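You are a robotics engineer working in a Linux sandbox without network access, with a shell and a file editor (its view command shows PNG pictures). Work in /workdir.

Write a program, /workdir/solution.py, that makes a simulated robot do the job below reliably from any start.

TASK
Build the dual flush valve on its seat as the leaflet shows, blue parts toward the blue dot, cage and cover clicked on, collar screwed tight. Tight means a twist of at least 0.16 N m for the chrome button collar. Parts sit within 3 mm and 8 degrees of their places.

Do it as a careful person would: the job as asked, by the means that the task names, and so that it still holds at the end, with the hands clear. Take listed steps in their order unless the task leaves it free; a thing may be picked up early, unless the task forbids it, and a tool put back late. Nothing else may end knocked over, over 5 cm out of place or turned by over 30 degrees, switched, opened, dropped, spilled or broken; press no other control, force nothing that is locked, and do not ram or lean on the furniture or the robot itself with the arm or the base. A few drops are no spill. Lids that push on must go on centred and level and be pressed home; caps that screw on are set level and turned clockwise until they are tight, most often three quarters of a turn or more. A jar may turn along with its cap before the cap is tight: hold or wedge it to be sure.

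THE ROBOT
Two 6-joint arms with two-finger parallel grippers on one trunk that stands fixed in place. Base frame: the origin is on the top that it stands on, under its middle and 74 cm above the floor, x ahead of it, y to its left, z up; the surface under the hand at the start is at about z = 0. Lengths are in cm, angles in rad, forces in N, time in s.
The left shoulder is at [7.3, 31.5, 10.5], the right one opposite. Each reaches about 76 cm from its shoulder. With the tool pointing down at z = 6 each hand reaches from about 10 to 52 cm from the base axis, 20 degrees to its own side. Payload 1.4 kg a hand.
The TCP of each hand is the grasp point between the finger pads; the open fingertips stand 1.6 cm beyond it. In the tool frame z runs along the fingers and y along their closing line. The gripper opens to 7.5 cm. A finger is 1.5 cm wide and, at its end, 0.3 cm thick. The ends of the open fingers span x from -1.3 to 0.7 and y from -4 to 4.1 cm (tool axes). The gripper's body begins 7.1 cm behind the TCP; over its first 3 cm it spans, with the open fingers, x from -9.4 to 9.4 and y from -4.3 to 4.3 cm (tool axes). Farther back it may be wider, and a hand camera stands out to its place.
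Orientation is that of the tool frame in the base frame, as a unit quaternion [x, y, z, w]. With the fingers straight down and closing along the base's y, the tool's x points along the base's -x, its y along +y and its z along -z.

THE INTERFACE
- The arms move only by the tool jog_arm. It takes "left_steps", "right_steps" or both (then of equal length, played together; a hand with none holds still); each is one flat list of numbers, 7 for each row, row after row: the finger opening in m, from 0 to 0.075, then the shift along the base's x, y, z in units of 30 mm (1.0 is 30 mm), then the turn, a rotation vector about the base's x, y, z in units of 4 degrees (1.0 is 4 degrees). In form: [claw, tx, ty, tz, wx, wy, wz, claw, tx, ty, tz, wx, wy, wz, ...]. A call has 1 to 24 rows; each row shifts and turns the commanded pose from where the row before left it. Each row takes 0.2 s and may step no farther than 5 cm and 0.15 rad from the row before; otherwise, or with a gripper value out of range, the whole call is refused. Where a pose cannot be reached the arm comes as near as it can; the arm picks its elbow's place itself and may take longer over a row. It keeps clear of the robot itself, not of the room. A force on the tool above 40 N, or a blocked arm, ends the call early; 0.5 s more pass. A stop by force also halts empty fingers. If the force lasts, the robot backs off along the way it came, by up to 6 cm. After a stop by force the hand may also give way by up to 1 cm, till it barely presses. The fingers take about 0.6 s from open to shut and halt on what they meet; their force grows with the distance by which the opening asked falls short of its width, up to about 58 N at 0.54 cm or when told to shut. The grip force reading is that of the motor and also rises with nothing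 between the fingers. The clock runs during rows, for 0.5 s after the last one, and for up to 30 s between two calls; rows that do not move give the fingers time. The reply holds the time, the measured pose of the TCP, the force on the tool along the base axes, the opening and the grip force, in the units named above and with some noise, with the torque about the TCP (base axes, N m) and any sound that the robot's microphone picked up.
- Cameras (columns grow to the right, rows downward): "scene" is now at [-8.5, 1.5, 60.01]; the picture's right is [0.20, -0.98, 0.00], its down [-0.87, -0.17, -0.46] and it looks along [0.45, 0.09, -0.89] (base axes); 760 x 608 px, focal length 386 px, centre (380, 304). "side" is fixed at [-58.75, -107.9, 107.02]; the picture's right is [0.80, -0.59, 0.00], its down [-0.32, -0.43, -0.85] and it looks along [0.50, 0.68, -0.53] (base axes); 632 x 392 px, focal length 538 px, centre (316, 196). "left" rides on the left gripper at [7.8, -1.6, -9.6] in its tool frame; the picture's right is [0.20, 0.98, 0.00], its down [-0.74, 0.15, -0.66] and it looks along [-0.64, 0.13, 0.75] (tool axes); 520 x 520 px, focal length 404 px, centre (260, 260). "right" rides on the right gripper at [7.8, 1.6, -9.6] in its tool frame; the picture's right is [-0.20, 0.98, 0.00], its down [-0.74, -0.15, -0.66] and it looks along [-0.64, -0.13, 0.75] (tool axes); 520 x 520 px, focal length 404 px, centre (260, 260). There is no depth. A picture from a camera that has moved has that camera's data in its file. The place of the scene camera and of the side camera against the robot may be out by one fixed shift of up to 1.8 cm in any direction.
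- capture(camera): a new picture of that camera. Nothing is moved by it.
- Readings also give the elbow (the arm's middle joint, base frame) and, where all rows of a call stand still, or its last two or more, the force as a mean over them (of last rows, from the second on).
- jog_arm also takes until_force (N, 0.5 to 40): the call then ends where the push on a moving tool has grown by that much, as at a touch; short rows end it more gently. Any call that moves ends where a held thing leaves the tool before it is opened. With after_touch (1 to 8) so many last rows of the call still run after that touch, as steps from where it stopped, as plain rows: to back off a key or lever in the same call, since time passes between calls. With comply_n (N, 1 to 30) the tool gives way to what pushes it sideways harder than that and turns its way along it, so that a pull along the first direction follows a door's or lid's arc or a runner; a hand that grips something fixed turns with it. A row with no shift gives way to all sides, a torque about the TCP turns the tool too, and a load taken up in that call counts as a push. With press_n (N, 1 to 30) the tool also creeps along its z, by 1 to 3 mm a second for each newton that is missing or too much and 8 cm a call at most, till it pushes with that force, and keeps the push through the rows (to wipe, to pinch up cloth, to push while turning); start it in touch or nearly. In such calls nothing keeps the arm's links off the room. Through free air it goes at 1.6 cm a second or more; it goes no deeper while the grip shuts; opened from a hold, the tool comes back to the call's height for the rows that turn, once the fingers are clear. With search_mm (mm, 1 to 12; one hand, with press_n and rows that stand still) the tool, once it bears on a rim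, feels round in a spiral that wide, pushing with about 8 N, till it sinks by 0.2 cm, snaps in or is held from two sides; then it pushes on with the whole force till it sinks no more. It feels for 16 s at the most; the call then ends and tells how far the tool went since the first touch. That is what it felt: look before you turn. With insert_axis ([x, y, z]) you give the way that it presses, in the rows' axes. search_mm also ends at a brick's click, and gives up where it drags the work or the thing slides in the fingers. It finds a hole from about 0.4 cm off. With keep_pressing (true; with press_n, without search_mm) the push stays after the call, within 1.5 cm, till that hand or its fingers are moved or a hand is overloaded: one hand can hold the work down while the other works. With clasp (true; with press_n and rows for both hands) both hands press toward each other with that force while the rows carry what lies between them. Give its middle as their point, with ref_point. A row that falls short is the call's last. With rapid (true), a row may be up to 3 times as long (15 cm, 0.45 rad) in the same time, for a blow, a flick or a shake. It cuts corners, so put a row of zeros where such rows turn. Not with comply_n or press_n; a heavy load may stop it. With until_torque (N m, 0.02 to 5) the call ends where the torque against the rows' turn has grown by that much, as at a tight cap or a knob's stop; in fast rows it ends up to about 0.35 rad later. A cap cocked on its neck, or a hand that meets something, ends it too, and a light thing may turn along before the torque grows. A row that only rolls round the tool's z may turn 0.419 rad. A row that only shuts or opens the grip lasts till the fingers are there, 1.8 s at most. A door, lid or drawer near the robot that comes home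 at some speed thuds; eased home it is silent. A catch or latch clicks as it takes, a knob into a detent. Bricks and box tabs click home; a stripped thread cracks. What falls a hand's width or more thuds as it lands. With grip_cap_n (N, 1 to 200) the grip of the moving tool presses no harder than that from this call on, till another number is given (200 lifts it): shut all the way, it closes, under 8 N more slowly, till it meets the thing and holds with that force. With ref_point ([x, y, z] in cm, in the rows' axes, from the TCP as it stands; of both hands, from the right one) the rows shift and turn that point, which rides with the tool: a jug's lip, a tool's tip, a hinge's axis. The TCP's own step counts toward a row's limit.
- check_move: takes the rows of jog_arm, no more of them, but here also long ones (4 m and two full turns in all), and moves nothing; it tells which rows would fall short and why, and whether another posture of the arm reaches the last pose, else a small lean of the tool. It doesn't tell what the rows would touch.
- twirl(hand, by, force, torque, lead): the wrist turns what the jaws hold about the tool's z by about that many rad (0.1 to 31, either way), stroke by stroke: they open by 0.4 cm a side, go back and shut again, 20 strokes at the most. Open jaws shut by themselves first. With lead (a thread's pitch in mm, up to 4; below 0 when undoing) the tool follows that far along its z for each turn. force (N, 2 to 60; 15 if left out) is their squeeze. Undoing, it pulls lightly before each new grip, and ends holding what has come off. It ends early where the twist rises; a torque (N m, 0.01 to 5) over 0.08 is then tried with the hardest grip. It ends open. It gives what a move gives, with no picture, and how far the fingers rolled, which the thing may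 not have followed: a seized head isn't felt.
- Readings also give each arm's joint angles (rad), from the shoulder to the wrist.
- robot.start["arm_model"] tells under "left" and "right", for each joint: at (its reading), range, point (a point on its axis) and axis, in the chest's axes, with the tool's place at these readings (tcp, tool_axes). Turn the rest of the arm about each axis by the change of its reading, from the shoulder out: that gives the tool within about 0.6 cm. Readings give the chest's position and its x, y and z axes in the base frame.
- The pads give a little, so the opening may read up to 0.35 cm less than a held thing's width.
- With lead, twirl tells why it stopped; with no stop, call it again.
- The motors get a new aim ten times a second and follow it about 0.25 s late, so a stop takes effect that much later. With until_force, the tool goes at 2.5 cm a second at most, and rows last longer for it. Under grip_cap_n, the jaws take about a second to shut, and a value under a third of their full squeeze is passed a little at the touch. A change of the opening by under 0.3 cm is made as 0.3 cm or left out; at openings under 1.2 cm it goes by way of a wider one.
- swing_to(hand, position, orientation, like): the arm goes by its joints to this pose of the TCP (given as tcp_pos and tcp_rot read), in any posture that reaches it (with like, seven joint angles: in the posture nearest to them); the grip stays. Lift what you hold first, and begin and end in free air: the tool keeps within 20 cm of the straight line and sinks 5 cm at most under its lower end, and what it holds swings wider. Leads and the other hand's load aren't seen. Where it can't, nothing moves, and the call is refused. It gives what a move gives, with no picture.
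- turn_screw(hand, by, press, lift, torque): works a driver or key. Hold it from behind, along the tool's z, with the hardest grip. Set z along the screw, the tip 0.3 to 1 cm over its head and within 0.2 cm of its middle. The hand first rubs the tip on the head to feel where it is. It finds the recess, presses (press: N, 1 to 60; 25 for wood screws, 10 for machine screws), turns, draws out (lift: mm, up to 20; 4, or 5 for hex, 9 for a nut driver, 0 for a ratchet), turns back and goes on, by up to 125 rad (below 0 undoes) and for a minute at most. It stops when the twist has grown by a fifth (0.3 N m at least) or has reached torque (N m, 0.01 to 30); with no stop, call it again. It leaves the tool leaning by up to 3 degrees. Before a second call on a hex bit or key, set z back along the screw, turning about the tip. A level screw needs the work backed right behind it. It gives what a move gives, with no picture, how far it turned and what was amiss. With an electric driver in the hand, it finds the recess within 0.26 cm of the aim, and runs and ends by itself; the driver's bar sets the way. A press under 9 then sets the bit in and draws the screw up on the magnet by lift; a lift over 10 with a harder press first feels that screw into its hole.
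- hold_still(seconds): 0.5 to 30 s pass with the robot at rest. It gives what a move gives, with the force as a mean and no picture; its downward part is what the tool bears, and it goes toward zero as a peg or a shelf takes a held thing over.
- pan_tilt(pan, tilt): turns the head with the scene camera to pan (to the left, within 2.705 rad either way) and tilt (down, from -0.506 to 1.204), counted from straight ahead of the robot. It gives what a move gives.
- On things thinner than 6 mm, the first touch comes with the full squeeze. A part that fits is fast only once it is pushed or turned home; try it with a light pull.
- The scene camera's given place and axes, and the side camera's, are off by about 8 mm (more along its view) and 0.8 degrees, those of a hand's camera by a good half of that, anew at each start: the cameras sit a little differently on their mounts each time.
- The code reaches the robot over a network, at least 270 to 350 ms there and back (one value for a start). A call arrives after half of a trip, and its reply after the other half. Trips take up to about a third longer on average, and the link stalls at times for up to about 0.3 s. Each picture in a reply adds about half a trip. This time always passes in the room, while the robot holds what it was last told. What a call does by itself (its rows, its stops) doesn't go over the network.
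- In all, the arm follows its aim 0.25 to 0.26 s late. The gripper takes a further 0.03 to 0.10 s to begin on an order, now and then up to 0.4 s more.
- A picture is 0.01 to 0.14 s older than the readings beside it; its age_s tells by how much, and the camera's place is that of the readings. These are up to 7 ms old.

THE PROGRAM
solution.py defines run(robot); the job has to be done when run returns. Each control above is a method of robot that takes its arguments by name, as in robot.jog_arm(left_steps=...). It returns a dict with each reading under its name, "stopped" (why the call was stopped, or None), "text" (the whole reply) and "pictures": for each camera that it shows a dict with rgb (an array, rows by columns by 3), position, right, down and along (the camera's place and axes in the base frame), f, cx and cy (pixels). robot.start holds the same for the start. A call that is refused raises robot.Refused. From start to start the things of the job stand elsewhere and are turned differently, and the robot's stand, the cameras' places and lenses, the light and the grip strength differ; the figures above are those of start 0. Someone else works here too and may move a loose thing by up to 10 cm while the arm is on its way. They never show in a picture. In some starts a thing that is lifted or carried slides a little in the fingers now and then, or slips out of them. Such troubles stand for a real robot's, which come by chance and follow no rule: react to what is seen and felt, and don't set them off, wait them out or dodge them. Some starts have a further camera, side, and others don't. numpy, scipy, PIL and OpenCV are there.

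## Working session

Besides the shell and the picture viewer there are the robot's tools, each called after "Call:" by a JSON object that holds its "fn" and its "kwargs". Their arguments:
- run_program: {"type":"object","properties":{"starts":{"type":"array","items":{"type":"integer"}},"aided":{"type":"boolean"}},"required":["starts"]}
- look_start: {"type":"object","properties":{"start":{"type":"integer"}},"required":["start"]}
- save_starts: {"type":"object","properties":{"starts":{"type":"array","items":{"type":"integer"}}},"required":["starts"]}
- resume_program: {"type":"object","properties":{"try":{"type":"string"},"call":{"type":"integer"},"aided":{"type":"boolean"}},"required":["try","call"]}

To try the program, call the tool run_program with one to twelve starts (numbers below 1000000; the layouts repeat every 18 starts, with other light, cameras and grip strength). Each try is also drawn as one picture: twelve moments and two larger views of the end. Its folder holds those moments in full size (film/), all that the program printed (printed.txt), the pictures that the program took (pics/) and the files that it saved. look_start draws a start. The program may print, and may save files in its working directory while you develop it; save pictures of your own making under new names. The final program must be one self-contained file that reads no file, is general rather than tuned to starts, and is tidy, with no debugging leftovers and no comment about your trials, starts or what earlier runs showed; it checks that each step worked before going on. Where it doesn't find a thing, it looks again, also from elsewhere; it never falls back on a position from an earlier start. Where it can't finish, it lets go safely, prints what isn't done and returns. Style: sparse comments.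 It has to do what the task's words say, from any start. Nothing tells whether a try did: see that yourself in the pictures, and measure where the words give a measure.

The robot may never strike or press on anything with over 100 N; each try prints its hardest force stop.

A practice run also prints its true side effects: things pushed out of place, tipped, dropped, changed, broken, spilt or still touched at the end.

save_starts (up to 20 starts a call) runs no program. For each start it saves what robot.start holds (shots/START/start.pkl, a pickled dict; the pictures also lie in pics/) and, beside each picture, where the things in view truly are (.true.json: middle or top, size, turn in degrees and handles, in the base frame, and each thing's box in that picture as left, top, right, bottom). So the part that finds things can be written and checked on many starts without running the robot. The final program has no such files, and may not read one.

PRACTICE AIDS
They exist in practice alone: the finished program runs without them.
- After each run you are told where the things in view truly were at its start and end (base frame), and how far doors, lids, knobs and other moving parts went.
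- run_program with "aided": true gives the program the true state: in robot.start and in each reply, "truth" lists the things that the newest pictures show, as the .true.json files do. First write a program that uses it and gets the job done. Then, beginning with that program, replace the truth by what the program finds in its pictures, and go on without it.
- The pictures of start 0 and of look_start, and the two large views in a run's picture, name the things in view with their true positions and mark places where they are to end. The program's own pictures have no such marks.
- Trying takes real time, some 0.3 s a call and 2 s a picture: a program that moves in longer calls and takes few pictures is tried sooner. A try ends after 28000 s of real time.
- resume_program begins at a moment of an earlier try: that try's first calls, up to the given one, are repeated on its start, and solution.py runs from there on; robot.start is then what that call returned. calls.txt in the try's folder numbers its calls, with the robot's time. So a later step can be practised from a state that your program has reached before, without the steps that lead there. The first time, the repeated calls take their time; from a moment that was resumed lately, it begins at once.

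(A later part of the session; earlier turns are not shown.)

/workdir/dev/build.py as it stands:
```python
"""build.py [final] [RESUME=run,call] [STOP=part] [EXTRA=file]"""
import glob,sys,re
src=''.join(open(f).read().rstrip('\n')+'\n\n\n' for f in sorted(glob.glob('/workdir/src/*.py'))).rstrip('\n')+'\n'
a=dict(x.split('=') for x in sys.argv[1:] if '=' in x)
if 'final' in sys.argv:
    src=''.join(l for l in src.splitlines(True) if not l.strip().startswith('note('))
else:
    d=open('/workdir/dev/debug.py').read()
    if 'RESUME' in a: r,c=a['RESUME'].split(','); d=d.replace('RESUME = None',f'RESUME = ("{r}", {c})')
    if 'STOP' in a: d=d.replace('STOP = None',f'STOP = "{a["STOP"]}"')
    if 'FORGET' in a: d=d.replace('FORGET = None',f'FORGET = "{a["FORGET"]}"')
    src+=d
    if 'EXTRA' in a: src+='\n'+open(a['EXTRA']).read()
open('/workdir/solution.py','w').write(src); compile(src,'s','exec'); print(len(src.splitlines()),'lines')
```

View /workdir/runs/071_start146/film.png

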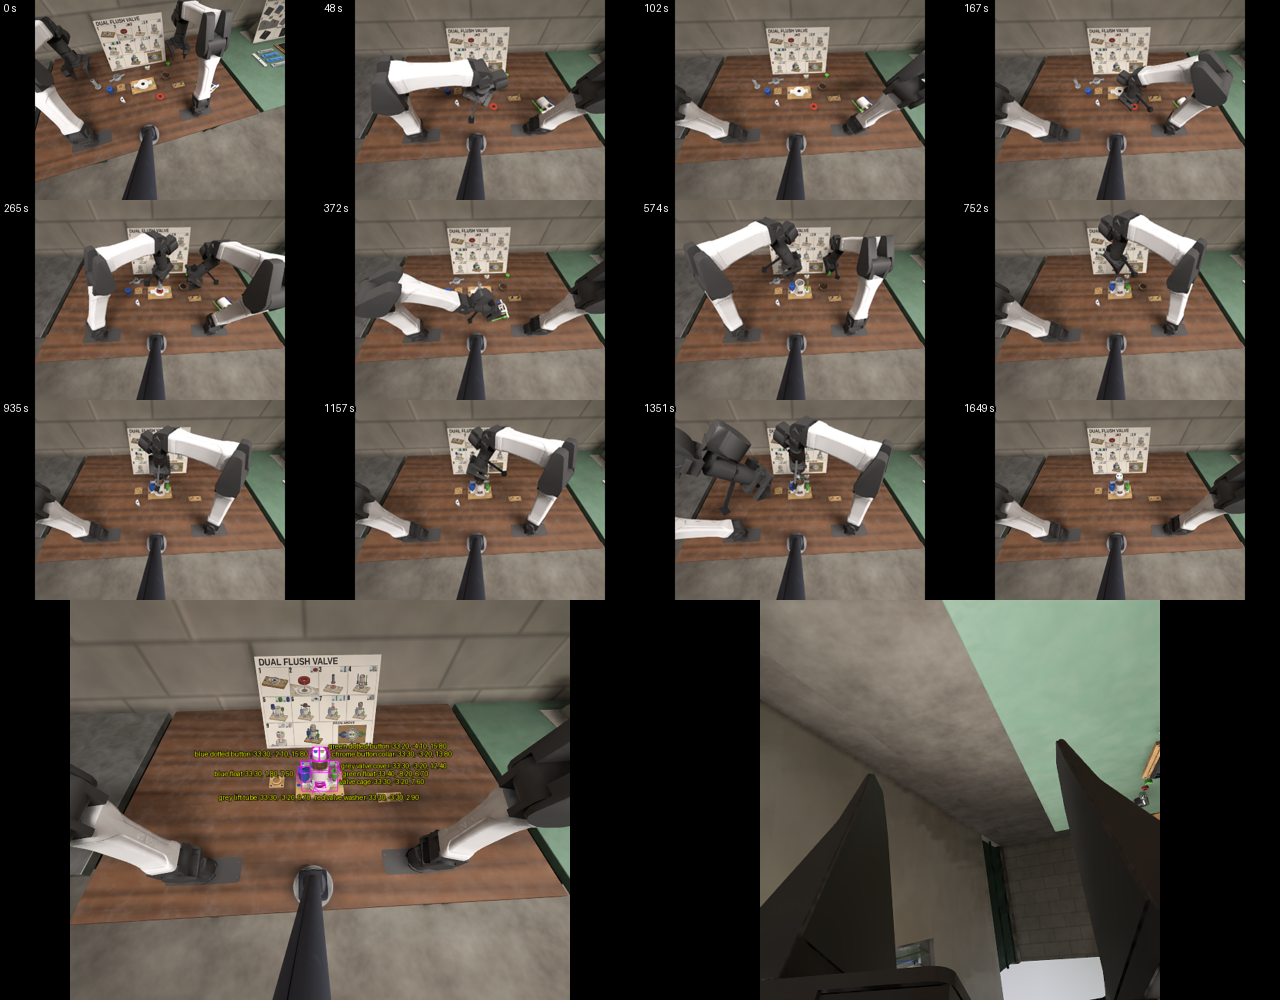

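```bash
cd /workdir && cp solution.py /tmp/final_070.py && cat src/g_arm.py && cat dev/debug.py | head -120
```

```text
# ---------------------------------------------------------------- moving an arm

# The joints' friction, as half their dead band in rad, and their stiffness in N m / rad.
PLAY = np.array([6.5, 11, 10, 9, 8, 6]) / 1e3
STIFFNESS = np.array([80, 90, 85, 9, 10, 10])
GEARING = np.array([1, 1, 1.009, 1, 1, 1])


class Trouble(Exception):
    """A step did not go as planned; it may be tried again after a new look."""


class OutOfReach(Trouble):
    """The arm went as far as its joints let it."""


MISHAPS = (Trouble, ArithmeticError, LookupError, ValueError)


class Listener:
    """The robot, with a count of the catches that it has heard snap shut and not pop open again."""

    def __init__(self, robot):
        self.robot, self.start, self.clicks = robot, robot.start, 0

    def __getattr__(self, name):
        def call(**arguments):
            try:
                reply = getattr(self.robot, name)(**arguments)
            except self.robot.Refused as refusal:
                raise Trouble(f"the robot refused {name} ({refusal})") from None
            heard = "".join(reply["text"].split("heard:")[1:])
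            self.clicks += heard.count("snap") - heard.count("pop")
            return reply
        return call


def windup(side, q, force):
    """How far the soft joints must be commanded past q for the tool to push down with force."""
    T, points, axes = chain(side, q)
    lever = T[..., None, :3, 3] - points
    return -force * np.cross(axes, lever)[..., 2] / 100 / STIFFNESS


def may_press(side, q, force):
    """Whether the command for such a push stays near enough to the tool for the robot not to call the arm blocked."""
    wound = q + windup(side, q, force)
    beyond = np.linalg.norm((forward(side, wound) - forward(side, q))[..., :3, 3], axis=-1)
    return (beyond < 14.3) & (margin(wound) > 0.06)


class Arm:
    """One arm. Its poses and joint angles are the true ones, as far as the calibration tells them."""

    def __init__(self, robot, name):
        self.robot, self.name, self.side = robot, name, SIDE[name]
        self.zero_error, self.footing = 1.7 * (1 - GEARING), np.eye(4)
        self.read(robot.start)
        self.aim, self.target, self.opening = self.reading, self.q, min(self.width, 7.5)
        self.given_mount = inv(self.reading) @ View(robot.start["pictures"][name]).T
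        self.mount = self.given_mount
        self.held = self.grip = None
        self.span, self.squeeze, self.match, self.biases = 0.0, 200, 1.0, []

    def read(self, reply):
        self.reading = pose(quat_matrix(reply[self.name + "_tcp_rot"]), reply[self.name + "_tcp_pos"])
        self.width = reply[self.name + "_gripper_width"]
        self.force = np.array(reply.get(self.name + "_mean force", reply[self.name + "_wrist_force"]))
        self.torque = np.array(reply[self.name + "_wrist_torque"])

    def true_pose(self, motors):
        return self.footing @ forward(self.side, motors * GEARING + self.zero_error)

    def motors(self, q):
        return (inverse(self.side, inv(self.footing) @ forward(self.side, q)) - self.zero_error) / GEARING

    @property
    def q(self):
        return inverse(self.side, self.T)

    @property
    def T(self):
        return self.true_pose(inverse(self.side, self.reading))

    @property
    def aimed(self):
        return forward(self.side, self.target)

    def touches(self):
        return self.force[2] > 5.5

    def fingers(self):
        return Body(jaws_shape(round(self.width, 1)), self.T)

    def picture(self):
        view = View(self.robot.capture(camera=self.name)["pictures"][self.name], self.T @ self.mount, *self.biases[:1])
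        view.arm, view.joints = self, inverse(self.side, self.reading)
        view.screens = [(self.fingers().shape, inv(self.mount))]
        view.size[1] *= 0.82
        if view.T[2, 2] < -0.45 or not self.biases:
            self.biases.append(view.bias)
        view.bias = self.biases[-1]
        return view

    def jog(self, steps, **modes):
        rows = np.concatenate([np.r_[self.opening / 100, d[:3] / 3, d[3:] / (4 * DEG)] for d in steps])
        reply = self.robot.jog_arm(**{self.name + "_steps": rows.tolist()}, grip_cap_n=self.squeeze, **modes)
        self.read(reply)
        stopped = reply["stopped"] or ("out of reach" if "out of reach" in reply["text"] else "")
        if self.held and self.opening == 0 and ("left the tool" in stopped or self.width < max(self.span - 0.7, 0.25)):
            self.held.lose((self.T @ self.grip @ shift(*self.held.shape.middle))[:3, 3], fell=True)
            stopped, self.held = f"the {self.held.name} slipped out", None
        if stopped and not ("search_mm" in modes and self.held):
            self.aim, self.target = self.reading, self.q
            kind = OutOfReach if stopped == "out of reach" else Trouble
            raise kind(f"the {self.name} arm stopped short ({stopped})")

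    def play(self, poses):
        """Commands the poses, one to a row."""
        steps, at = [], self.aim
        for T in poses:
            d = gap(at, T)
            n = int(max(norm(d[:3]) / 4.8, norm(d[3:]) / 0.145)) + 1
            steps, at = steps + [d / n] * n, T
        for k in range(0, len(steps), 24):
            self.jog(steps[k:k + 24])
        self.aim = at

    def follow(self, path, free=False, force=0.0):
        """Runs through joint angles, each joint led by its friction; in free air the lag that is left is learnt."""
        path = np.asarray(path)
        lead = PLAY * np.clip(np.diff(np.vstack([self.target, path]), axis=0) / 3e-4, -1, 1)
        commands = self.motors(path) + lead + windup(self.side, path, force)
        self.play(forward(self.side, np.vstack([commands, commands[-1]])))
        self.target = path[-1]
        if free and not self.touches():
            miss, travel = self.q - path[-1], path[-1] - path[max(len(path) - 5, 0)]
            share = 1.0 if np.abs(miss).max() > 0.03 else 0.45 * (travel * lead[-1] > 0.009 * PLAY)
            self.aim = forward(self.side, commands[-1] + share * miss)

    def swing(self, corners):
        """Moves through free air, straight in joint angles from corner to corner."""
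        path = []
        for a, b in zip([self.target] + list(corners), corners):
            T = forward(self.side, np.linspace(a, b, 9))
            moves = np.array([gap(A, B) for A, B in zip(T, T[1:])])
            length, turn = np.linalg.norm(moves.reshape(-1, 2, 3), axis=2).sum(0)
            t = np.linspace(0, 1, int(max(length / 3, turn / 0.1, np.abs(b - a).max() / 0.1)) + 3)[1:, None]
            path += list(a + (b - a) * (t - 0.6 * np.sin(2 * PI * t) / (2 * PI)))
        self.follow(path, free=True)

    def slide(self, T, pace=1.0, free=False):
        """Moves the tool straight to T, by pace at each row."""
        d = gap(self.aimed, T)
        n = int(max(norm(d[:3]), 20 * norm(d[3:])) / pace) + 1
        path = inverse(self.side, np.array([nudge(self.aimed, d * t) for t in np.linspace(0, 1, n + 1)[1:]]))
        if margin(path).min() < min(0.04, margin(self.target)):
            raise Trouble(f"the {self.name} arm cannot reach that far")
        self.follow(path, free)

    def run_in(self, T, approach):
        """Runs up to T from the offset approach, so that every joint arrives in motion and its lag is learnt."""
        q = inverse(self.side, T)
        if margin(q) < 0.04:
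            raise Trouble(f"the {self.name} arm cannot reach that far")
        run_up = q - inverse(self.side, pose(p=approach) @ T)
        run_up = np.where(run_up < -1e-6, -1, 1) * np.maximum(np.abs(run_up), 0.012)
        self.follow(np.clip(q - np.outer((1, 1, 1 / 2, 1 / 6, 0), run_up), LOW + 0.02, HIGH - 0.02), free=True)

    def rise(self, height):
        """Goes straight up, or as nearly so as the joints allow."""
        heights = np.linspace(0, height, int(height / 0.6) + 2)[1:]
        with suppress(OutOfReach):
            self.follow([nearest(self.side, shift(z=z) @ self.aimed) for z in heights])

    def reach(self, T):
        """Runs the open fingers in to T along their own direction; on if they end too shallow, again if too deep."""
        early = 0.0
        for _ in range(4):
            self.slide(T @ shift(z=-3.2), 1.2, free=True)
            self.run_in(T @ shift(z=-2.4), -0.8 * T[:3, 2])
            self.slide(T @ shift(z=-early), 0.4)
            for _ in range(3):
                short = gap(self.T, T)[:3]
                if 0.14 < short @ T[:3, 2] < 1.5 and not self.touches():
                    self.slide(pose(p=0.8 * short) @ self.aimed, 0.3)
            miss = gap(T, self.T)[:3] @ T[:3, :3]
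            note("reach", arm=self, miss=gap(T, self.T), crept=gap(T, self.aimed)[:3].round(2))
            if norm(miss / (0.3, 0.4, 0.16)) < 1 or self.touches():
                break
            early = max(early + miss[2], 0) + 0.1
        if norm(miss) > 0.6:
            self.slide(self.aimed @ shift(z=-3), free=True)
            raise Trouble(f"the {self.name} hand was held up on its way in")

    def settle(self, T, within, approach):
        """Brings the held part to T precisely; if it meets something, backs off and gives False."""
        for attempt in range(12):
            self.run_in(T @ inv(self.grip), approach)
            note("settle", arm=self, q=((self.q - self.target) * 1e3).round(1), miss=gap(T, self.T @ self.grip))
            if self.touches():
                self.rise(1.5)
                return False
            if self.held.misses_by(self.T @ self.grip, T) < within * (0.85 + 0.04 * attempt):
                break
        return True

    def sink(self, depth, down=-UP, force=3, **modes):
        """Lets the tool creep down by depth, or till it bears on something with force; gives how far it went."""
        start, gone = self.reading, 0.0
        while gone < depth - 0.2:
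            rows = int(np.clip((depth - gone) / 0.31 + 0.9, 2, 24))
            self.jog(np.zeros((rows, 6)), press_n=force, insert_axis=list(down), **modes)
            before, gone = gone, gap(start, self.reading)[:3] @ down
            note("sink", arm=self, rows=rows, gone=round(float(gone), 2), miss=gap(start, self.reading))
            if modes or gone - before < 0.2 * (rows - 1.3):
                break
        self.target = self.q
        wound = forward(self.side, self.target + windup(self.side, self.target, np.clip(self.force[2] - 1.3, 0, 8)))
        self.aim = pose(p=gap(start, self.reading)[:3] + UP * gap(self.aimed, wound)[2]) @ self.aim
        return gone

    def press(self, force):
        """Pushes straight down about this hard where the tool stands; 0 ends the push."""
        start = inverse(self.side, self.aim)
        wound = windup(self.side, self.target, force)
        end = self.motors(self.target) + wound + PLAY * np.clip(wound / PLAY, -1, 1)
        path = np.linspace(start, end, int(np.abs(end - start).max() / 0.02) + 2)[1:]
        self.play(forward(self.side, np.vstack([path, end, end])))

    def jaws(self, opening, squeeze=200):
        self.opening, self.squeeze = float(np.clip(opening, 0, 7.5)), squeeze
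        self.play([self.aim] * 2)


# ================================================================ development only
import os, pickle, time, traceback
np.set_printoptions(precision=2, suppress=True, linewidth=200)
DEV = dict(n=0, calls=0, log=open("log.txt", "w"), t0=time.time(), job=None, truth={})
RESUME = None
STOP = None
FORGET = None


def say(*a):
    print(f"[{DEV['calls']}]", *a, file=DEV["log"], flush=True)


def lean_of(T):
    return np.arccos(np.clip(T[..., 2, 2], -1, 1))


real_fit = fit


def fit(*a, **k):
    DEV["edges"] = real_fit(*a, **k)
    return DEV["edges"]


def six(d):
    return "[" + " ".join(f"{x * 10:.1f}" for x in d[:3]) + "mm " + " ".join(f"{x / DEG:.1f}" for x in d[3:]) + "deg]"


def overlay(view, edges):
    im = cv2.resize(view.rgb[:int(view.size[1]), :, ::-1], None, fx=1.5, fy=1.5, interpolation=cv2.INTER_CUBIC)
    for e in edges:
        if e.view is view and len(e.local):
            px = view.project(move(e.body.T, e.local))
            ok = (e.score * np.exp(-0.5 * e.misses() ** 2)).max(1) > 0.25 if hasattr(e, "score") else np.ones(len(px), bool)
            for p, o in zip(px, ok):
                q = ((p + 0.5) * 1.5 - 0.5) * 16
                cv2.circle(im, (int(q[0]), int(q[1])), 14, (255, 0, 255) if o else (0, 255, 255), -1, cv2.LINE_AA, 4)
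    return im


def save(tag, views, edges):
    name = f"o{DEV['calls']:04d}_{tag.replace(' ', '_')}.jpg"
    cv2.imwrite(name, np.hstack([overlay(v, edges) for v in views]), [cv2.IMWRITE_JPEG_QUALITY, 80])


def state_of(job):
    arms = [{k: v for k, v in vars(a).items() if k not in ("robot", "held")} | {"held": a.held and a.held.name} for a in job.arms]
    things = {t.name: {k: v for k, v in vars(t).items() if k in ("T", "doubt", "fitted", "not_at", "last_seen", "odds")} for t in job.things}
    return dict(arms=arms, things=things, head_error=job.head_error, clicks=job.robot.clicks)


def restore(job, s):
    names = {t.name: t for t in job.things}
    for t in job.things:
        vars(t).update(s["things"][t.name])
    for a, d in zip(job.arms, s["arms"]):
        vars(a).update(d)
        a.held = names.get(d["held"])
    job.head_error = s["head_error"]
    job.robot.clicks = s.get("clicks", sum(p.fitted and p.push > 0 for p in job.parts))
    for p in job.parts:
        if FORGET and FORGET in p.name: p.T = None
        if p.fitted:
            p.T = p.spun_like(p.T, p.home())


def checkpoint(tag=""):
    if DEV["job"] is not None:
        DEV.setdefault("states", {})[DEV["calls"]] = pickle.dumps(state_of(DEV["job"]))


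def note(tag, **k):
    part, arm = k.get("part"), k.get("arm")
    name = part.name if part else ""
    if tag == "calibrated":
        m = k["misfit"][:6 * len(k["sightings"])].reshape(-1, 6) * spread(0.08, 0.2)
        say(tag, len(k["sightings"]), "seat", k["x"][:3], (k["x"][3:].reshape(2, -1) * k["doubts"] * np.r_[[1e3] * 11, 10, 10, 10]).round().astype(int).tolist(), "rms", six(np.sqrt((m ** 2).mean(0))))
    elif tag == "begin":
        if part.fitted:
            return
        say("=====", name, f"{time.time() - DEV['t0']:.0f}s")
        checkpoint()
        if STOP and name == STOP:
            raise SystemExit
    elif tag == "plan":
        G = k["G"]
        say(tag, name, arm.name, "cost %.1f+%.1f" % k["cost"], "tilt %.0f" % (np.arctan2(-G[2, 0], -G[2, 2]) / DEG), "tcp z %.2f" % G[2, 3], "at", part.T[:3, 3],
            k.get("release", ""), [(T[:2, 3].round(), round(T[2, 2], 1)) for T in k.get("chain", [])])
    elif tag == "inspect":
        b = Body(part.shape, k["T"])
        e = Edges(k["view"], b, k["bodies"] + [b])
        if len(e.local) > 3:
            e.search(2)
        say(tag, name, "score %.2f" % k["score"], "edges %.2f %.0f" % (e.support() if len(e.local) > 3 else (0, 0)), "moved", six(gap(k.get("was", part.T), part.spun_like(k["T"], part.T))), "z %.2f" % k["T"][2, 3])
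        save("inspect " + name, [k["view"]], [e])
    elif tag in ("held", "placed"):
        sup = lambda f: " ".join("%.2f/%.0f" % e.support() for e in k["edges"] if f(e) and len(e.local) > 3)
        say(tag, name, "own", sup(lambda e: e.body is part), "base", sup(lambda e: e.body is part.base), *(("grip", six(k["moved"]), "local", six(k["local"])) if tag == "held" else ()))
        save(tag + " " + name, k["views"], k["edges"])
    elif tag == "stray":
        found = sorted(k["found"], key=lambda m: -m[0])
        if found:
            b = Body(part.shape, found[0][1])
            edges = [Edges(v, b, k["bodies"] + [b]) for v in k["views"]]
            for e in edges:
                if len(e.local) > 3:
                    e.search(2)
            save("stray " + name, k["views"], edges)
        say(tag, name, [("%.2f" % s, move(T, part.shape.middle).round(1).tolist(), round(lean_of(T) / DEG)) for s, T in found[:3]])
    elif tag == "slips":
        if k["best"] > k["first"] * 1.03 or k["best"] < 0.3:
            say("SLIP", name, "%.2f -> %.2f" % (k["first"], k["best"]), six(k["moved"]))
    elif tag == "valve view":
        if len(k["scores"]) > 1:
            say("VIEW", k["scores"], six(k["moved"]))
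    elif tag == "trouble":
        say("TROUBLE", k["what"] if isinstance(k["what"], Trouble) else "\n".join(l for l in traceback.format_exc().splitlines() if not l.strip().startswith(("~", "^")))[-900:])
```

```bash
cd /workdir && grep -h -o -i "[A-Za-z ]*heard[^|]*" runs/0[5-7]*/log.txt | sed 's/[0-9.]\+/N/g' | sort | uniq -c | sort -rn | head -30; grep -l -i "pop" runs/0[5-7]*/log.txt
```

```text
    211 heard: snap']
      2 heard: thud', 'stopped in row N (right hand): the held thing left the tool; the commanded pose is now the measured one']
      2 heard: pop']
      1 heard: thud', 'stopped in row N (left hand): the held thing left the tool; the commanded pose is now the measured one']
      1 heard: snap', 'stops so far: N, the hardest at N N']
      1 heard: pop, thud']
runs/050_start51/log.txt
runs/053_start79/log.txt
runs/068_start110/log.txt
```

```bash
cd /workdir && python3 - <<'E'
import re
L=[l.split() for l in open('runs/071_start146/calls.txt')]
out=[];run=0
for l in L:
    if l[3]=='jog_arm': run+=1
    else:
        if run: out.append(f"j{run}"); run=0
        out.append(f"{l[0]}{l[3][0].upper()}@{float(l[1]):.0f}")
print(' '.join(out), run)
E
ls runs/071_start146/pics | grep png | tr '\n' ' '; cat dev/sv.py
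```

```text
j2 3P@13 4C@13 j3 8C@26 j1 10C@31 j1 12C@34 j2 15C@42 j2 18C@51 j5 24C@75 j1 26C@79 j1 28C@85 j1 30C@89 j1 32C@93 j3 36P@130 37C@130 38P@132 39C@133 40P@142 41C@142 42P@147 43C@147 44P@151 j2 47C@161 j8 56C@185 57C@186 j7 65C@202 66C@202 j6 73C@216 74C@216 j5 80C@225 81C@226 j1 83C@232 j10 94C@266 95C@266 j2 98C@275 99C@276 j4 104C@284 105C@284 j1 107C@293 j8 116C@321 j10 127C@358 j12 140C@392 j8 149C@413 j9 159C@443 160C@443 j1 162C@450 163C@450 j1 165C@457 166C@457 j6 173C@475 174C@475 j11 186C@498 187C@499 j1 189C@505 j7 197C@524 198C@525 j4 203C@536 204C@537 j6 211C@554 212C@555 j1 214C@561 j11 226C@597 227C@598 j5 233C@612 234C@612 j7 242C@632 243C@633 j1 245C@640 j11 257C@676 258C@677 j6 265C@696 266C@696 j1 268C@700 269C@700 j9 279C@720 280C@721 j1 282C@727 j10 293C@762 294C@763 j2 297C@770 298C@771 j5 304C@782 305C@783 j1 307C@789 j7 315C@807 316C@807 j2 319C@813 320C@813 j1 322C@817 323C@818 j2 326C@825 327C@826 j3 331C@833 332C@833 j1 334C@839 j7 342C@857 343C@858 j2 346C@867 347C@868 j1 349C@872 350C@872 j4 355C@887 356C@888 j104 461C@1231 j1 463C@1233 j13 477C@1260 j13 491C@1291 j8 500C@1315 501C@1315 j4 506C@1327 507C@1328 j4 512C@1337 513C@1338 j3 517C@1346 518C@1346 j3 522C@1354 523C@1354 j4 528C@1366 529C@1367 j1 531C@1373 j13 545C@1400 j14 560C@1439 j7 568C@1458 j7 576C@1476 j8 585C@1498 586C@1498 j1 588C@1504 589C@1505 590C@1506 591C@1507 j4 596C@1516 597C@1517 j6 604C@1531 605C@1531 j2 608C@1536 609C@1537 j4 614C@1545 615C@1546 j9 625C@1568 626C@1568 627C@1571 628C@1572 j1 630C@1576 j13 644C@1605 16
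000_left.png 000_right.png 000_scene.png 000_side.png 006_scene.png 011_left.png 014_left.png 017_left.png 021_left.png 025_left.png 033_right.png 036_right.png 039_right.png 041_right.png 044_right.png 051_scene.png 053_scene.png 056_scene.png 058_scene.png 063_right.png 074_right.png 075_left.png 085_right.png 086_left.png 094_right.png 095_left.png 102_right.png 103_left.png 105_left.png 119_left.png 120_right.png 123_left.png 124_right.png 130_left.png 131_right.png 133_right.png 144_right.png 157_left.png 171_left.png 182_left.png 193_left.png 194_right.png 196_left.png 197_right.png 199_left.png 200_right.png 208_left.png 209_right.png 222_left.png 223_right.png 225_left.png 234_left.png 235_right.png 240_left.png 241_right.png 249_left.png 250_right.png 252_right.png 265_right.png 266_left.png 273_right.png 274_left.png 282_right.png 283_left.png 286_left.png 299_left.png 300_right.png 307_left.png 308_right.png 310_left.png 311_right.png 322_left.png 323_right.png 325_right.png 337_right.png 338_left.png 341_right.png 342_left.png 348_right.png 349_left.png 351_right.png 360_right.png 361_left.png 364_right.png 365_left.png 367_right.png 368_left.png 371_right.png 372_left.png 376_right.png 377_left.png 380_right.png 388_right.png 389_left.png 392_right.png 393_left.png 395_right.png 396_left.png 402_right.png 403_left.png 514_right.png 516_right.png 530_right.png 545_right.png 554_right.png 555_left.png 560_right.png 561_left.png 566_right.png 567_left.png 571_right.png 572_left.png 577_right.png 578_left.png 583_right.png 584_left.png 586_right.png 600_right.png 616_right.png 624_right.png 632_right.png 641_right.png 642_left.png 645_right.png 646_left.png 647_right.png 648_left.png 653_right.png 654_left.png 661_right.png 662_left.png 665_right.png 666_left.png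 671_right.png 672_left.png 682_right.png 683_left.png 684_right.png 685_left.png 687_right.png 702_right.png exec(open('/workdir/dev/replay.py').read())
run=sys.argv[1]
ims=[cv2.imread(pic_of(run,int(c)))[:520,:760] for c in sys.argv[2:]]
ims=[cv2.copyMakeBorder(i,0,520-i.shape[0],0,760-i.shape[1],0) for i in ims]
if len(ims)%2: ims.append(0*ims[0])
cv2.imwrite('/workdir/v/a.jpg',np.vstack([np.hstack(ims[k:k+2]) for k in range(0,len(ims),2)]))
```

```bash
cd /workdir && python3 - <<'E'
import cv2, numpy as np
d='runs/071_start146/pics/'
names=['395_right','396_left','402_right','403_left','514_right','516_right','530_right','554_right','555_left']
ims=[cv2.imread(d+n+'.png') for n in names]
for i,n in zip(ims,names): cv2.putText(i,n,(5,20),0,0.7,(0,255,255),2)
cv2.imwrite('v/a.jpg',np.vstack([np.hstack(ims[k:k+3]) for k in (0,3,6)]))
E
```

```text
(no output)
```

View /workdir/v/a.jpg

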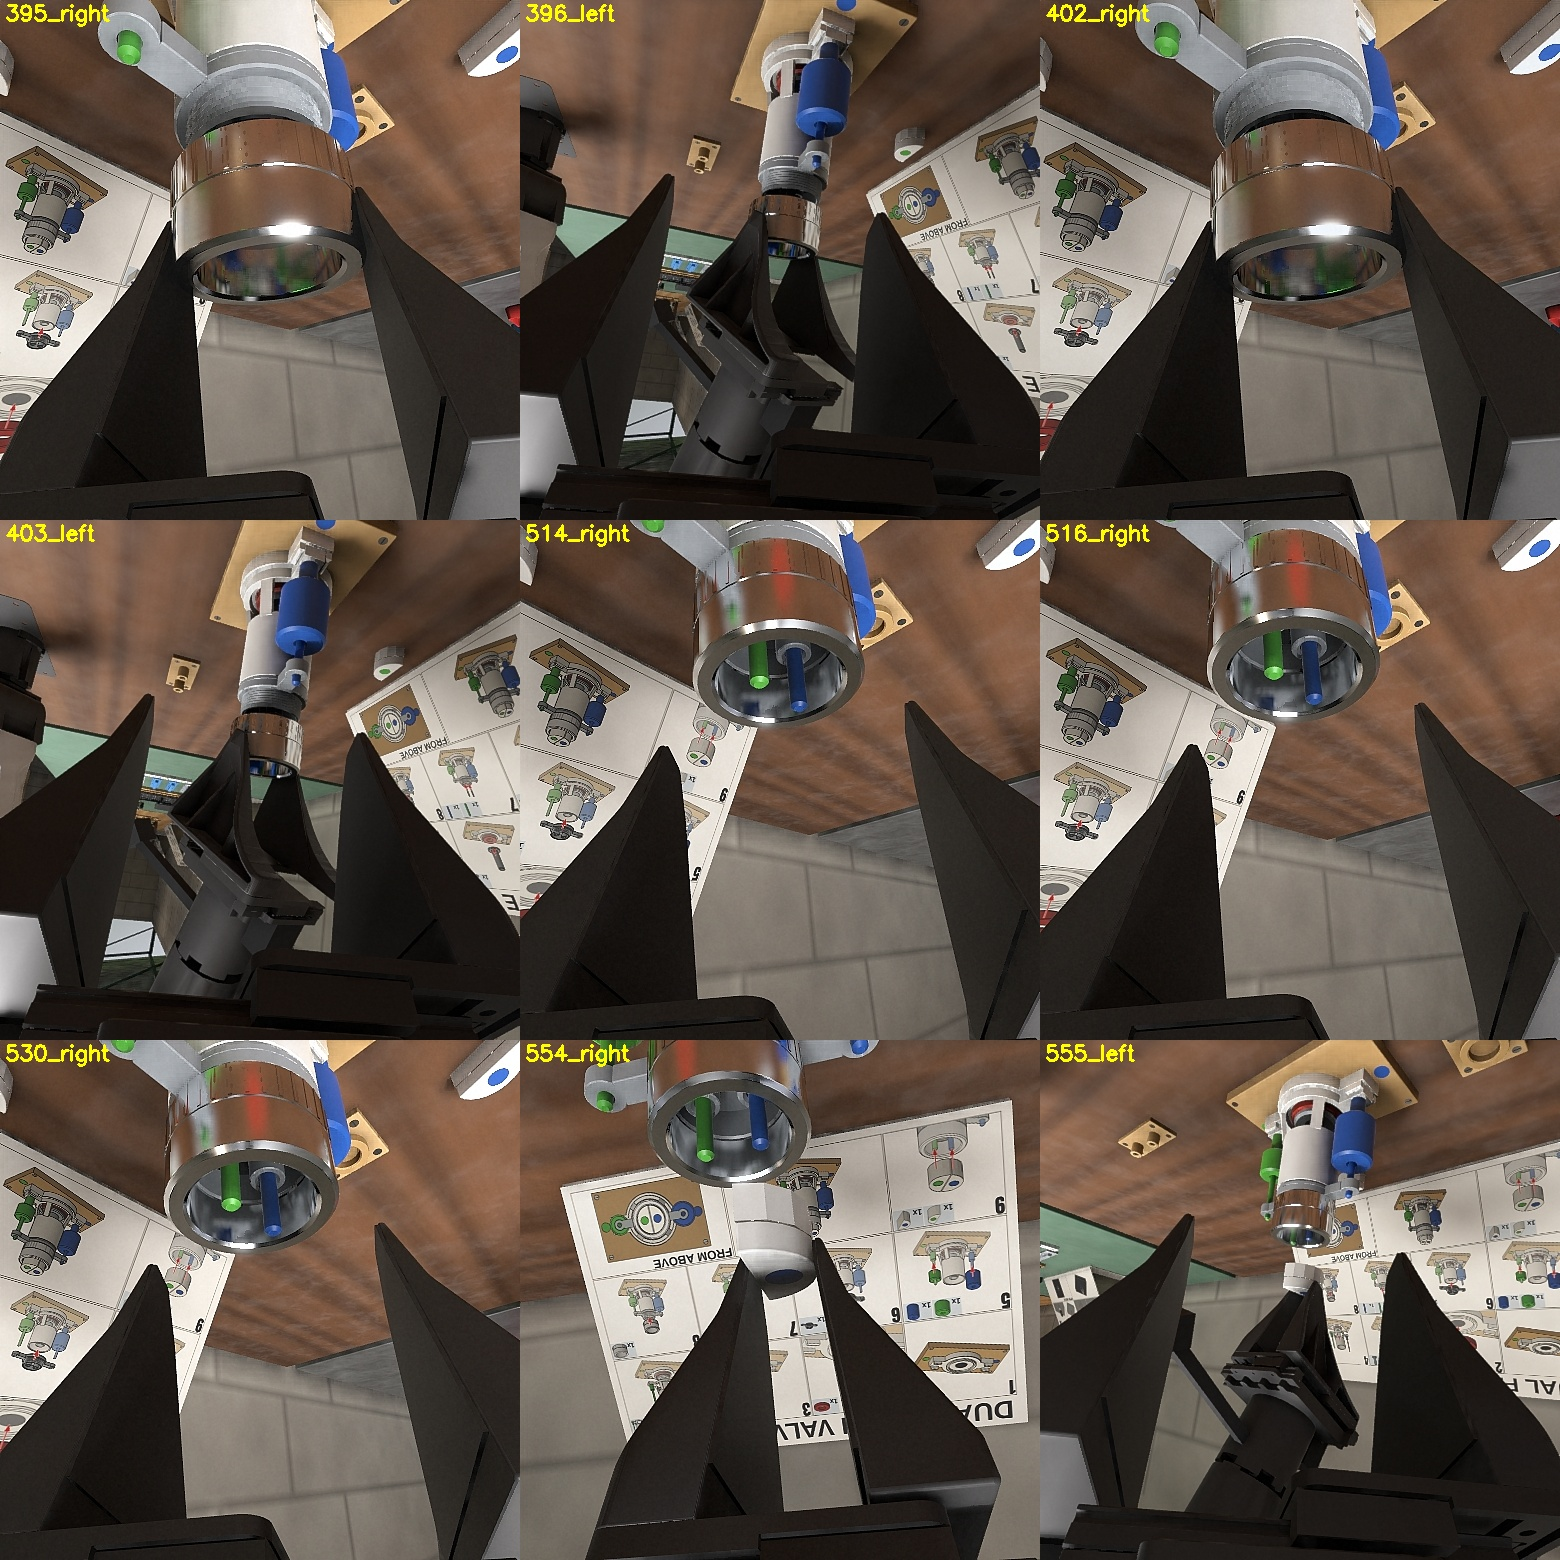

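```bash
cd /workdir && python3 dev/build.py && grep -n -B3 -A12 "pop" runs/050_start51/log.txt | cut -c1-220 | head -60; echo ======; grep -n -B3 -A25 "pop" runs/053_start79/log.txt | cut -c1-220 | head -70
```

```text
2903 lines
281-[453]   turn {'turned': 1119} [-0.5 -0.1 1.4mm -0.9 -0.4 1.4deg] F [ 0.2 -3.7  0.1] M [0.09 0.06 0.29] w 5.57
282-[454]   turn {'turned': 1125} [-0.5 -0.1 1.3mm -1.6 -0.6 2.5deg] F [ 0.7 -3.1 -0.4] M [0.11 0.01 0.48] w 5.59
283-[455]   turn {'turned': 1128} [-1.1 -0.2 1.4mm -1.7 -0.2 2.6deg] F [-0.4 -4.3 -0.3] M [ 0.09 -0.03  0.46] w 5.64
284:[458]    REPLY None ['heard: pop']
285-[459] VIEW [0.13, 0.58] [-1.3 -12.1 -3.2mm 1.6 -0.7 0.1deg]
286-[459] placed collar own 0.56/248 base 0.77/107
287-[459]   result collar [-0.6 0.2 0.2mm -0.2 -1.2 0.0deg]
288-[464] VIEW [0.18, 0.59] [0.1 -12.5 0.5mm 2.5 0.5 -0.1deg]
289-[467]   pressed {'force': 8} [-0.8 0.5 -1.7mm 0.2 0.2 -0.1deg] F [ 0.03 -0.54  7.94] M [ 0.   -0.01  0.01] w 5.57
290-[468]   pressed {'force': 14} [-2.0 1.7 -2.6mm 0.5 0.7 -0.2deg] F [ 0.07 -1.46 13.63] M [-0.03 -0.05  0.04] w 5.57
291-[469]   pressed {'force': 20} [-3.3 2.9 -4.6mm 0.9 0.9 -0.2deg] F [ 0.48 -1.19 18.11] M [ 0.   -0.05  0.03] w 5.57
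292-[470]   pressed {'force': 26} [-4.0 2.8 -8.7mm 1.6 1.7 -0.2deg] F [ 1.39 -1.73 20.1 ] M [-0.09 -0.11 -0.06] w 5.57
293-[471]   pressed {'force': 32} [-4.1 3.8 -9.6mm 1.6 1.8 -0.3deg] F [ 0.32 -3.11 24.81] M [-0.05 -0.17  0.06] w 5.57
294-[472]   pressed {'force': 37} [-4.9 3.6 -10.2mm 1.7 1.9 -0.3deg] F [ 2.04 -3.13 29.44] M [-0.1  -0.1   0.06] w 5.57
295-[473]   pressed {'force': 42} [-5.4 3.8 -11.5mm 1.9 2.1 -0.4deg] F [ 1.08 -2.5  31.15] M [-0.18 -0.15  0.03] w 5.57
296-[478] VIEW [0.1, 0.6] [0.3 -12.7 0.1mm 2.2 0.5 -0.4deg]
======
108-[197] VIEW [0.28, 0.56] [-1.9 -2.3 1.1mm -0.2 -0.2 -0.4deg]
109-[197] held green float own 0.66/30 base 0.55/118 0.64/101 grip [-0.2 -0.3 -0.1mm 0.2 0.9 -0.1deg] local [2.5 2.7 -1.6mm 0.2 0.2 0.4deg]
110-[197]   sunk {'height': 0.8, 'release': 0.0, 'askew': 0.23}  F [ 1.57 -3.    5.9 ] M [ 0.46  0.26 -0.17] w 2.75
111:[198]    REPLY None ['heard: pop']
112-[201] VIEW [0.1, 0.08, 0.1, 0.1] [-1.8 3.1 2.1mm -0.2 0.0 -0.4deg]
113-[201] VIEW [0.38, 0.08, 0.38, 0.14] [-0.9 -0.7 0.4mm 0.1 0.3 0.2deg]
114-[201] SLIP green float 0.04 -> 0.10 [-0.7 -0.6 4.0mm -0.4 2.7 0.1deg]
115-[201] TROUBLE the green float is not to be seen in the fingers
116-[204] SLIP green float -0.00 -> -0.00 [0.4 0.1 0.8mm 0.0 -1.1 -0.0deg]
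117-[207]   sink {'rows': 9, 'gone': -0.06} [0.3 0.1 0.6mm -0.1 0.0 -0.0deg] F [-1.33  1.03  5.11] M [-0.02 -0.06  0.02] w 2.74
118-[207]   set down {} [-2.5 21.9 25.4mm -0.6 -3.3 -2.6deg] F [-1.33  1.03  5.11] M [-0.02 -0.06  0.02] w 2.74
119-[209]    REPLY None ["left hand out of reach, approached as far as the arm can: row 1 (row 1: the arm would meet the robot's body; short by 2.0 cm and 0.052 rad)"]
120-[209] TROUBLE the left arm stopped short (out of reach)
121-[224] VIEW [0.35, 0.13, 0.35, 0.13] [-0.2 1.8 2.3mm -0.0 0.2 0.1deg]
122-[224] placed blue float own 0.00/86 base 0.09/337 0.05/225
123-[237] VIEW [0.39, 0.06, 0.39, 0.06] [0.4 1.4 0.7mm -0.3 0.2 0.1deg]
124-[237] VIEW [0.33, 0.32, 0.33, 0.32] [-1.4 -1.6 1.9mm 0.1 0.1 0.3deg]
125-[237] stray blue float [('0.02', [34.4, 6.3, 7.4], 9), ('0.01', [33.5, 6.5, 10.6], 9), ('0.01', [34.2, 6.4, 8.5], 18)]
126-[244] search {'low': {'blue float': 0.41}}
127-[246] search {'low': {'blue float': 0.48}}
128-[248] search {'low': {'blue float': 0.48}}
129-[248] plan blue float left cost 1.6+1.6 tilt -15 tcp z 2.78 at [13.87 23.81  0.  ]  []
130-[250] inspect blue float score 0.17 edges 0.19 75 moved [-18.7 -2.9 0.0mm 0.8 -0.1 -0.0deg] z 0.00
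131-[250] TROUBLE the blue float is not where it was seen
132-[255] search {'low': {'blue float': 0.44}}
133-[257] search {'low': {'blue float': 0.51}}
134-[259] search {'low': {'blue float': 0.51}}
135-[262] inspect blue float score 0.37 edges 0.22 82 moved [-9.4 34.8 2.9mm -0.0 0.3 -0.0deg] z 0.29
136-[262] TROUBLE no grasp brings the blue float to its place
```

Call:
{"fn": "run_program", "kwargs": {"starts": [146]}}

```text
start 146: the program ran to its end; ended at 1441 s after 564 calls; force stops 0; side effects: none; picture: runs/072_start146/film.png
truly, at the start (base frame, cm): red valve washer middle [21.7, -11.9, 0.5], turned -60.0 degrees; grey lift tube middle [40.4, 26.6, 3.9], turned 131.0 degrees; blue float middle [34.4, 18.3, 2.1], turned -161.0 degrees; green float middle [47.6, -25.3, 1.3], turned -23.0 degrees; blue dotted button middle [25.2, 11.6, 1.1], turned 111.0 degrees; green dotted button middle [47.7, -9.5, 1.1], turned -178.0 degrees; valve cage middle [20.4, -43.2, 3.1], turned 108.0 degrees; grey valve cover middle [44.8, 13.5, 1.2], turned 109.0 degrees; chrome button collar middle [36.2, -19.9, 1.7], turned 6.0 degrees; valve leaflet middle [61.8, -4.5, 13.3], turned -91.0 degrees
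truly, at the end (base frame, cm): red valve washer middle [33.3, -3.2, 2.9], turned -63.0 degrees; grey lift tube middle [33.3, -3.2, 6.7], turned 87.0 degrees; blue float middle [33.3, 1.7, 7.5], turned 125.0 degrees; green float middle [33.4, -8.2, 6.7], turned 55.0 degrees; blue dotted button middle [33.3, -2.2, 15.8], turned 89.0 degrees; green dotted button middle [33.3, -4.2, 15.8], turned -91.0 degrees; valve cage middle [33.3, -3.2, 7.6], turned -90.0 degrees; grey valve cover middle [33.3, -3.2, 12.4], turned 90.0 degrees; chrome button collar middle [33.3, -3.2, 13.8], turned 40.0 degrees
The valve is built.
```

```bash
cd /workdir; sed -n 262,330p runs/050_start51/log.txt | cut -c1-200; ls runs | grep -v "^0[0-4]" | awk -F_ '{print $1}' | uniq -c | tr '\n' ' '; ls runs | grep start51
```

```text
[419]   turn {'turned': 705} [-0.9 -0.1 -0.1mm -0.5 -0.0 0.7deg] F [ 0.2 -4.   0.4] M [-0.01  0.05  0.08] w 5.59
[425]   turn {'turned': 729} [-2.2 1.1 0.1mm -0.3 0.5 0.5deg] F [2.8 0.8 5. ] M [0.04 0.18 0.07] w 5.64
[426]   turn {'turned': 753} [-1.8 1.2 0.1mm -0.1 0.5 0.7deg] F [2.5 1.6 3.9] M [-0.09  0.2   0.04] w 5.62
[427]   turn {'turned': 777} [-1.5 1.2 -0.5mm -0.2 0.2 0.5deg] F [-0.4 -2.1 -1. ] M [0.16 0.2  0.05] w 5.64
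[428]   turn {'turned': 801} [-1.1 0.8 -0.3mm -0.5 0.4 0.5deg] F [ 0.7 -3.   0.2] M [0.2  0.03 0.02] w 5.62
[429]   turn {'turned': 825} [-1.3 0.6 -0.3mm -0.3 -0.0 0.7deg] F [ 0.2 -3.  -0.2] M [0.16 0.06 0.07] w 5.62
[430]   turn {'turned': 846} [-1.3 -0.1 -0.6mm -0.7 0.3 0.3deg] F [ 0.5 -4.3  0. ] M [ 0.33 -0.07  0.02] w 5.62
[436]   turn {'turned': 870} [-2.5 1.6 2.4mm -0.2 0.0 0.8deg] F [1.5 0.4 5.7] M [-0.04  0.15  0.09] w 5.66
[437]   turn {'turned': 894} [-1.9 1.8 2.6mm -0.0 0.2 1.1deg] F [1.  1.1 4.6] M [-0.03  0.04  0.1 ] w 5.66
[438]   turn {'turned': 918} [-1.1 1.9 2.3mm -0.3 -0.2 0.5deg] F [ 0.3 -3.4  1.9] M [0.12 0.14 0.06] w 5.66
[439]   turn {'turned': 942} [-0.9 1.4 2.1mm -0.6 -0.0 0.8deg] F [-0.2 -2.6  0.8] M [0.12 0.04 0.09] w 5.66
[440]   turn {'turned': 966} [-0.5 0.8 2.0mm -0.8 -0.1 0.5deg] F [ 0.2 -4.1  0.1] M [0.19 0.02 0.04] w 5.66
[441]   turn {'turned': 987} [-0.6 -0.2 1.7mm -1.0 -0.3 0.6deg] F [ 0.  -5.2 -0.5] M [0.08 0.01 0.11] w 5.66
[447]   turn {'turned': 1011} [-2.4 1.7 2.2mm 0.4 0.0 0.9deg] F [1.9 0.4 4.2] M [0.04 0.05 0.08] w 5.64
[448]   turn {'turned': 1035} [-2.0 2.0 2.2mm 0.4 -0.1 0.6deg] F [1.8 0.8 4.3] M [0.03 0.13 0.04] w 5.64
[449]   turn {'turned': 1059} [-1.5 1.5 2.0mm 0.4 -0.3 0.9deg] F [-0.2 -1.4  2.5] M [0.05 0.02 0.11] w 5.64
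[450]   turn {'turned': 1083} [-0.9 1.3 2.1mm -0.1 -0.4 1.0deg] F [ 0.7 -2.5  0.1] M [ 0.1  -0.01  0.1 ] w 5.64
[451]   turn {'turned': 1107} [-3.6 -0.0 1.8mm -0.6 0.1 1.6deg] F [ 0.6 -3.2  1.3] M [0.2  0.08 0.27] w 5.66
[452]   turn {'turned': 1113} [-3.0 0.1 1.7mm -0.8 0.2 1.8deg] F [ 0.8 -2.   1. ] M [0.06 0.07 0.22] w 5.64
[453]   turn {'turned': 1119} [-0.5 -0.1 1.4mm -0.9 -0.4 1.4deg] F [ 0.2 -3.7  0.1] M [0.09 0.06 0.29] w 5.57
[454]   turn {'turned': 1125} [-0.5 -0.1 1.3mm -1.6 -0.6 2.5deg] F [ 0.7 -3.1 -0.4] M [0.11 0.01 0.48] w 5.59
[455]   turn {'turned': 1128} [-1.1 -0.2 1.4mm -1.7 -0.2 2.6deg] F [-0.4 -4.3 -0.3] M [ 0.09 -0.03  0.46] w 5.64
[458]    REPLY None ['heard: pop']
[459] VIEW [0.13, 0.58] [-1.3 -12.1 -3.2mm 1.6 -0.7 0.1deg]
[459] placed collar own 0.56/248 base 0.77/107
[459]   result collar [-0.6 0.2 0.2mm -0.2 -1.2 0.0deg]
[464] VIEW [0.18, 0.59] [0.1 -12.5 0.5mm 2.5 0.5 -0.1deg]
[467]   pressed {'force': 8} [-0.8 0.5 -1.7mm 0.2 0.2 -0.1deg] F [ 0.03 -0.54  7.94] M [ 0.   -0.01  0.01] w 5.57
[468]   pressed {'force': 14} [-2.0 1.7 -2.6mm 0.5 0.7 -0.2deg] F [ 0.07 -1.46 13.63] M [-0.03 -0.05  0.04] w 5.57
[469]   pressed {'force': 20} [-3.3 2.9 -4.6mm 0.9 0.9 -0.2deg] F [ 0.48 -1.19 18.11] M [ 0.   -0.05  0.03] w 5.57
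[470]   pressed {'force': 26} [-4.0 2.8 -8.7mm 1.6 1.7 -0.2deg] F [ 1.39 -1.73 20.1 ] M [-0.09 -0.11 -0.06] w 5.57
[471]   pressed {'force': 32} [-4.1 3.8 -9.6mm 1.6 1.8 -0.3deg] F [ 0.32 -3.11 24.81] M [-0.05 -0.17  0.06] w 5.57
[472]   pressed {'force': 37} [-4.9 3.6 -10.2mm 1.7 1.9 -0.3deg] F [ 2.04 -3.13 29.44] M [-0.1  -0.1   0.06] w 5.57
[473]   pressed {'force': 42} [-5.4 3.8 -11.5mm 1.9 2.1 -0.4deg] F [ 1.08 -2.5  31.15] M [-0.18 -0.15  0.03] w 5.57
[478] VIEW [0.1, 0.6] [0.3 -12.7 0.1mm 2.2 0.5 -0.4deg]
[481]   pressed {'force': 8} [-0.8 0.5 -1.5mm 0.1 0.2 -0.1deg] F [ 0.36 -1.33  8.11] M [ 0.03 -0.07 -0.02] w 5.57
[482]   pressed {'force': 14} [-2.4 1.5 -2.6mm 0.6 0.5 -0.0deg] F [ 0.8  -0.91 13.22] M [ 0.02 -0.06 -0.03] w 5.57
[483]   pressed {'force': 20} [-3.8 2.6 -5.1mm 0.9 0.9 -0.2deg] F [ 1.12 -1.55 18.06] M [ 0.01 -0.01  0.  ] w 5.57
[484]   pressed {'force': 26} [-3.8 3.1 -8.7mm 1.3 1.4 -0.2deg] F [ 1.66 -3.11 21.93] M [ 0.   -0.07  0.03] w 5.57
[485]   pressed {'force': 32} [-4.4 3.6 -9.7mm 1.6 1.7 -0.3deg] F [ 0.53 -1.98 24.85] M [-0.09 -0.15  0.03] w 5.57
[486]   pressed {'force': 37} [-5.1 3.4 -10.1mm 1.6 1.8 -0.3deg] F [ 2.16 -3.76 29.81] M [-0.06 -0.11  0.05] w 5.57
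[487]   pressed {'force': 42} [-5.9 3.1 -11.2mm 1.7 2.0 -0.4deg] F [ 1.88 -2.63 32.43] M [-0.14 -0.09 -0.03] w 5.57
[490] ===== blue button 981s
[490] plan blue button left cost 0.7+1.2 tilt 20 tcp z 3.22 at [40.13 41.16  0.  ]  []
[492] inspect blue button score 0.75 edges 0.75 119 moved [-1.6 7.5 4.9mm 0.6 0.0 0.6deg] z 0.50
[495]   reach {'crept': array([-0.,  0., -0.])} [1.0 -2.0 0.4mm -0.4 -0.3 -0.4deg] F [0.5 0.9 0.8] M [-0.04  0.04 -0.05] w 4.18
[496]   gripped {}  F [-0.95 -0.09  0.24] M [ 0.01 -0.02  0.03] w 1.9
[502] VIEW [0.1, 0.5] [-1.9 -13.0 -4.7mm 1.8 -0.2 -0.3deg]
[502] VIEW [0.34, 0.43] [-1.2 -15.0 -11.4mm 1.6 0.0 -0.0deg]
[502] SLIP blue button 0.28 -> 0.28 [-1.3 -0.0 2.2mm -0.3 -0.0 -0.1deg]
[502] held blue button own 0.38/84 0.55/38 base 0.62/167 0.50/49 grip [-0.1 0.0 0.3mm 0.1 0.4 0.0deg] local [1.4 11.6 4.0mm -1.7 0.2 0.3deg]
[502]   hover blue button [0.1 -10.8 10.4mm 2.0 0.4 -0.3deg]
[503]   settle {'q': array([ 3.6,  3.3, -4.5,  6.3,  2.6,  0. ])} [-0.8 -0.0 0.1mm 0.3 0.1 -0.2deg] F [ 1.9 -1.1  1.3] M [ 0.01  0.06 -0.03] w 1.9
[504]   settle {'q': array([ 1.3, -1.7,  3.3, -0.9,  1.1,  1.4])} [-0.5 0.2 -0.4mm 0.0 -0.0 0.0deg] F [1.  0.5 0.3] M [ 0.    0.03 -0.07] w 1.9
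[506] VIEW [0.11, 0.49] [-1.4 -12.8 -4.2mm 1.8 -0.3 -0.3deg]
[506] VIEW [0.34, 0.42] [-0.7 -13.3 -11.2mm 1.3 0.1 0.0deg]
[506] held blue button own 0.38/80 0.58/37 base 0.67/178 0.46/50 grip [-0.0 0.0 0.0mm 0.0 -0.0 0.1deg] local [0.9 11.3 3.3mm -1.7 0.3 0.3deg]
[506]   hover blue button [-0.1 0.2 -0.1mm 0.4 -0.1 0.8deg]
[507]   sink {'rows': 8, 'gone': 1.94} [-0.3 -1.0 -19.4mm -0.4 -0.5 -0.1deg] F [ 2.17 -1.96  2.79] M [ 0.05  0.08 -0.03] w 1.9
[508]   sink {'rows': 2, 'gone': 1.96} [-0.1 -1.2 -19.6mm -0.5 -0.6 -0.1deg] F [ 0.99 -0.83  4.67] M [ 0.03  0.05 -0.05] w 1.9
[508]   sunk {'height': -0.08, 'release': 0.0, 'askew': 0.0}  F [ 0.99 -0.83  4.67] M [ 0.03  0.05 -0.05] w 1.9
[513] VIEW [0.11, 0.51] [-1.7 -12.9 -3.9mm 1.8 -0.2 -0.4deg]
[513] VIEW [0.34, 0.41] [6.1 -4.7 1.2mm 0.1 1.4 0.4deg]
[513] placed blue button own 0.51/83 0.20/49 base 0.67/144 0.14/52
[513]   result blue button [-8.6 0.0 6.5mm 2.2 0.3 1.3deg]
[518]   sink {'rows': 9, 'gone': 1.12} [0.7 -1.0 -11.2mm -1.3 -1.2 0.1deg] F [ 2.12 -1.76  4.14] M [ 0.06  0.08 -0.04] w 0.0
[518]   tapped {} [1.2 -0.4 -5.1mm -1.0 -1.0 0.1deg] F [ 2.12 -1.76  4.14] M [ 0.06  0.08 -0.04] w 0.0
[524] VIEW [0.09, 0.51] [-2.5 -13.3 -4.0mm 1.8 -0.2 -0.5deg]
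[524] VIEW [0.34, 0.41] [5.6 -4.1 0.6mm 0.1 1.4 0.4deg]
     12 050       1 051      12 052      12 053      12 054      12 060       1 061       1 062       1 063       1 064       1 065       1 066      12 067      12 068      12 069      12 070      12 071       1 072 050_start51
051_start51
```

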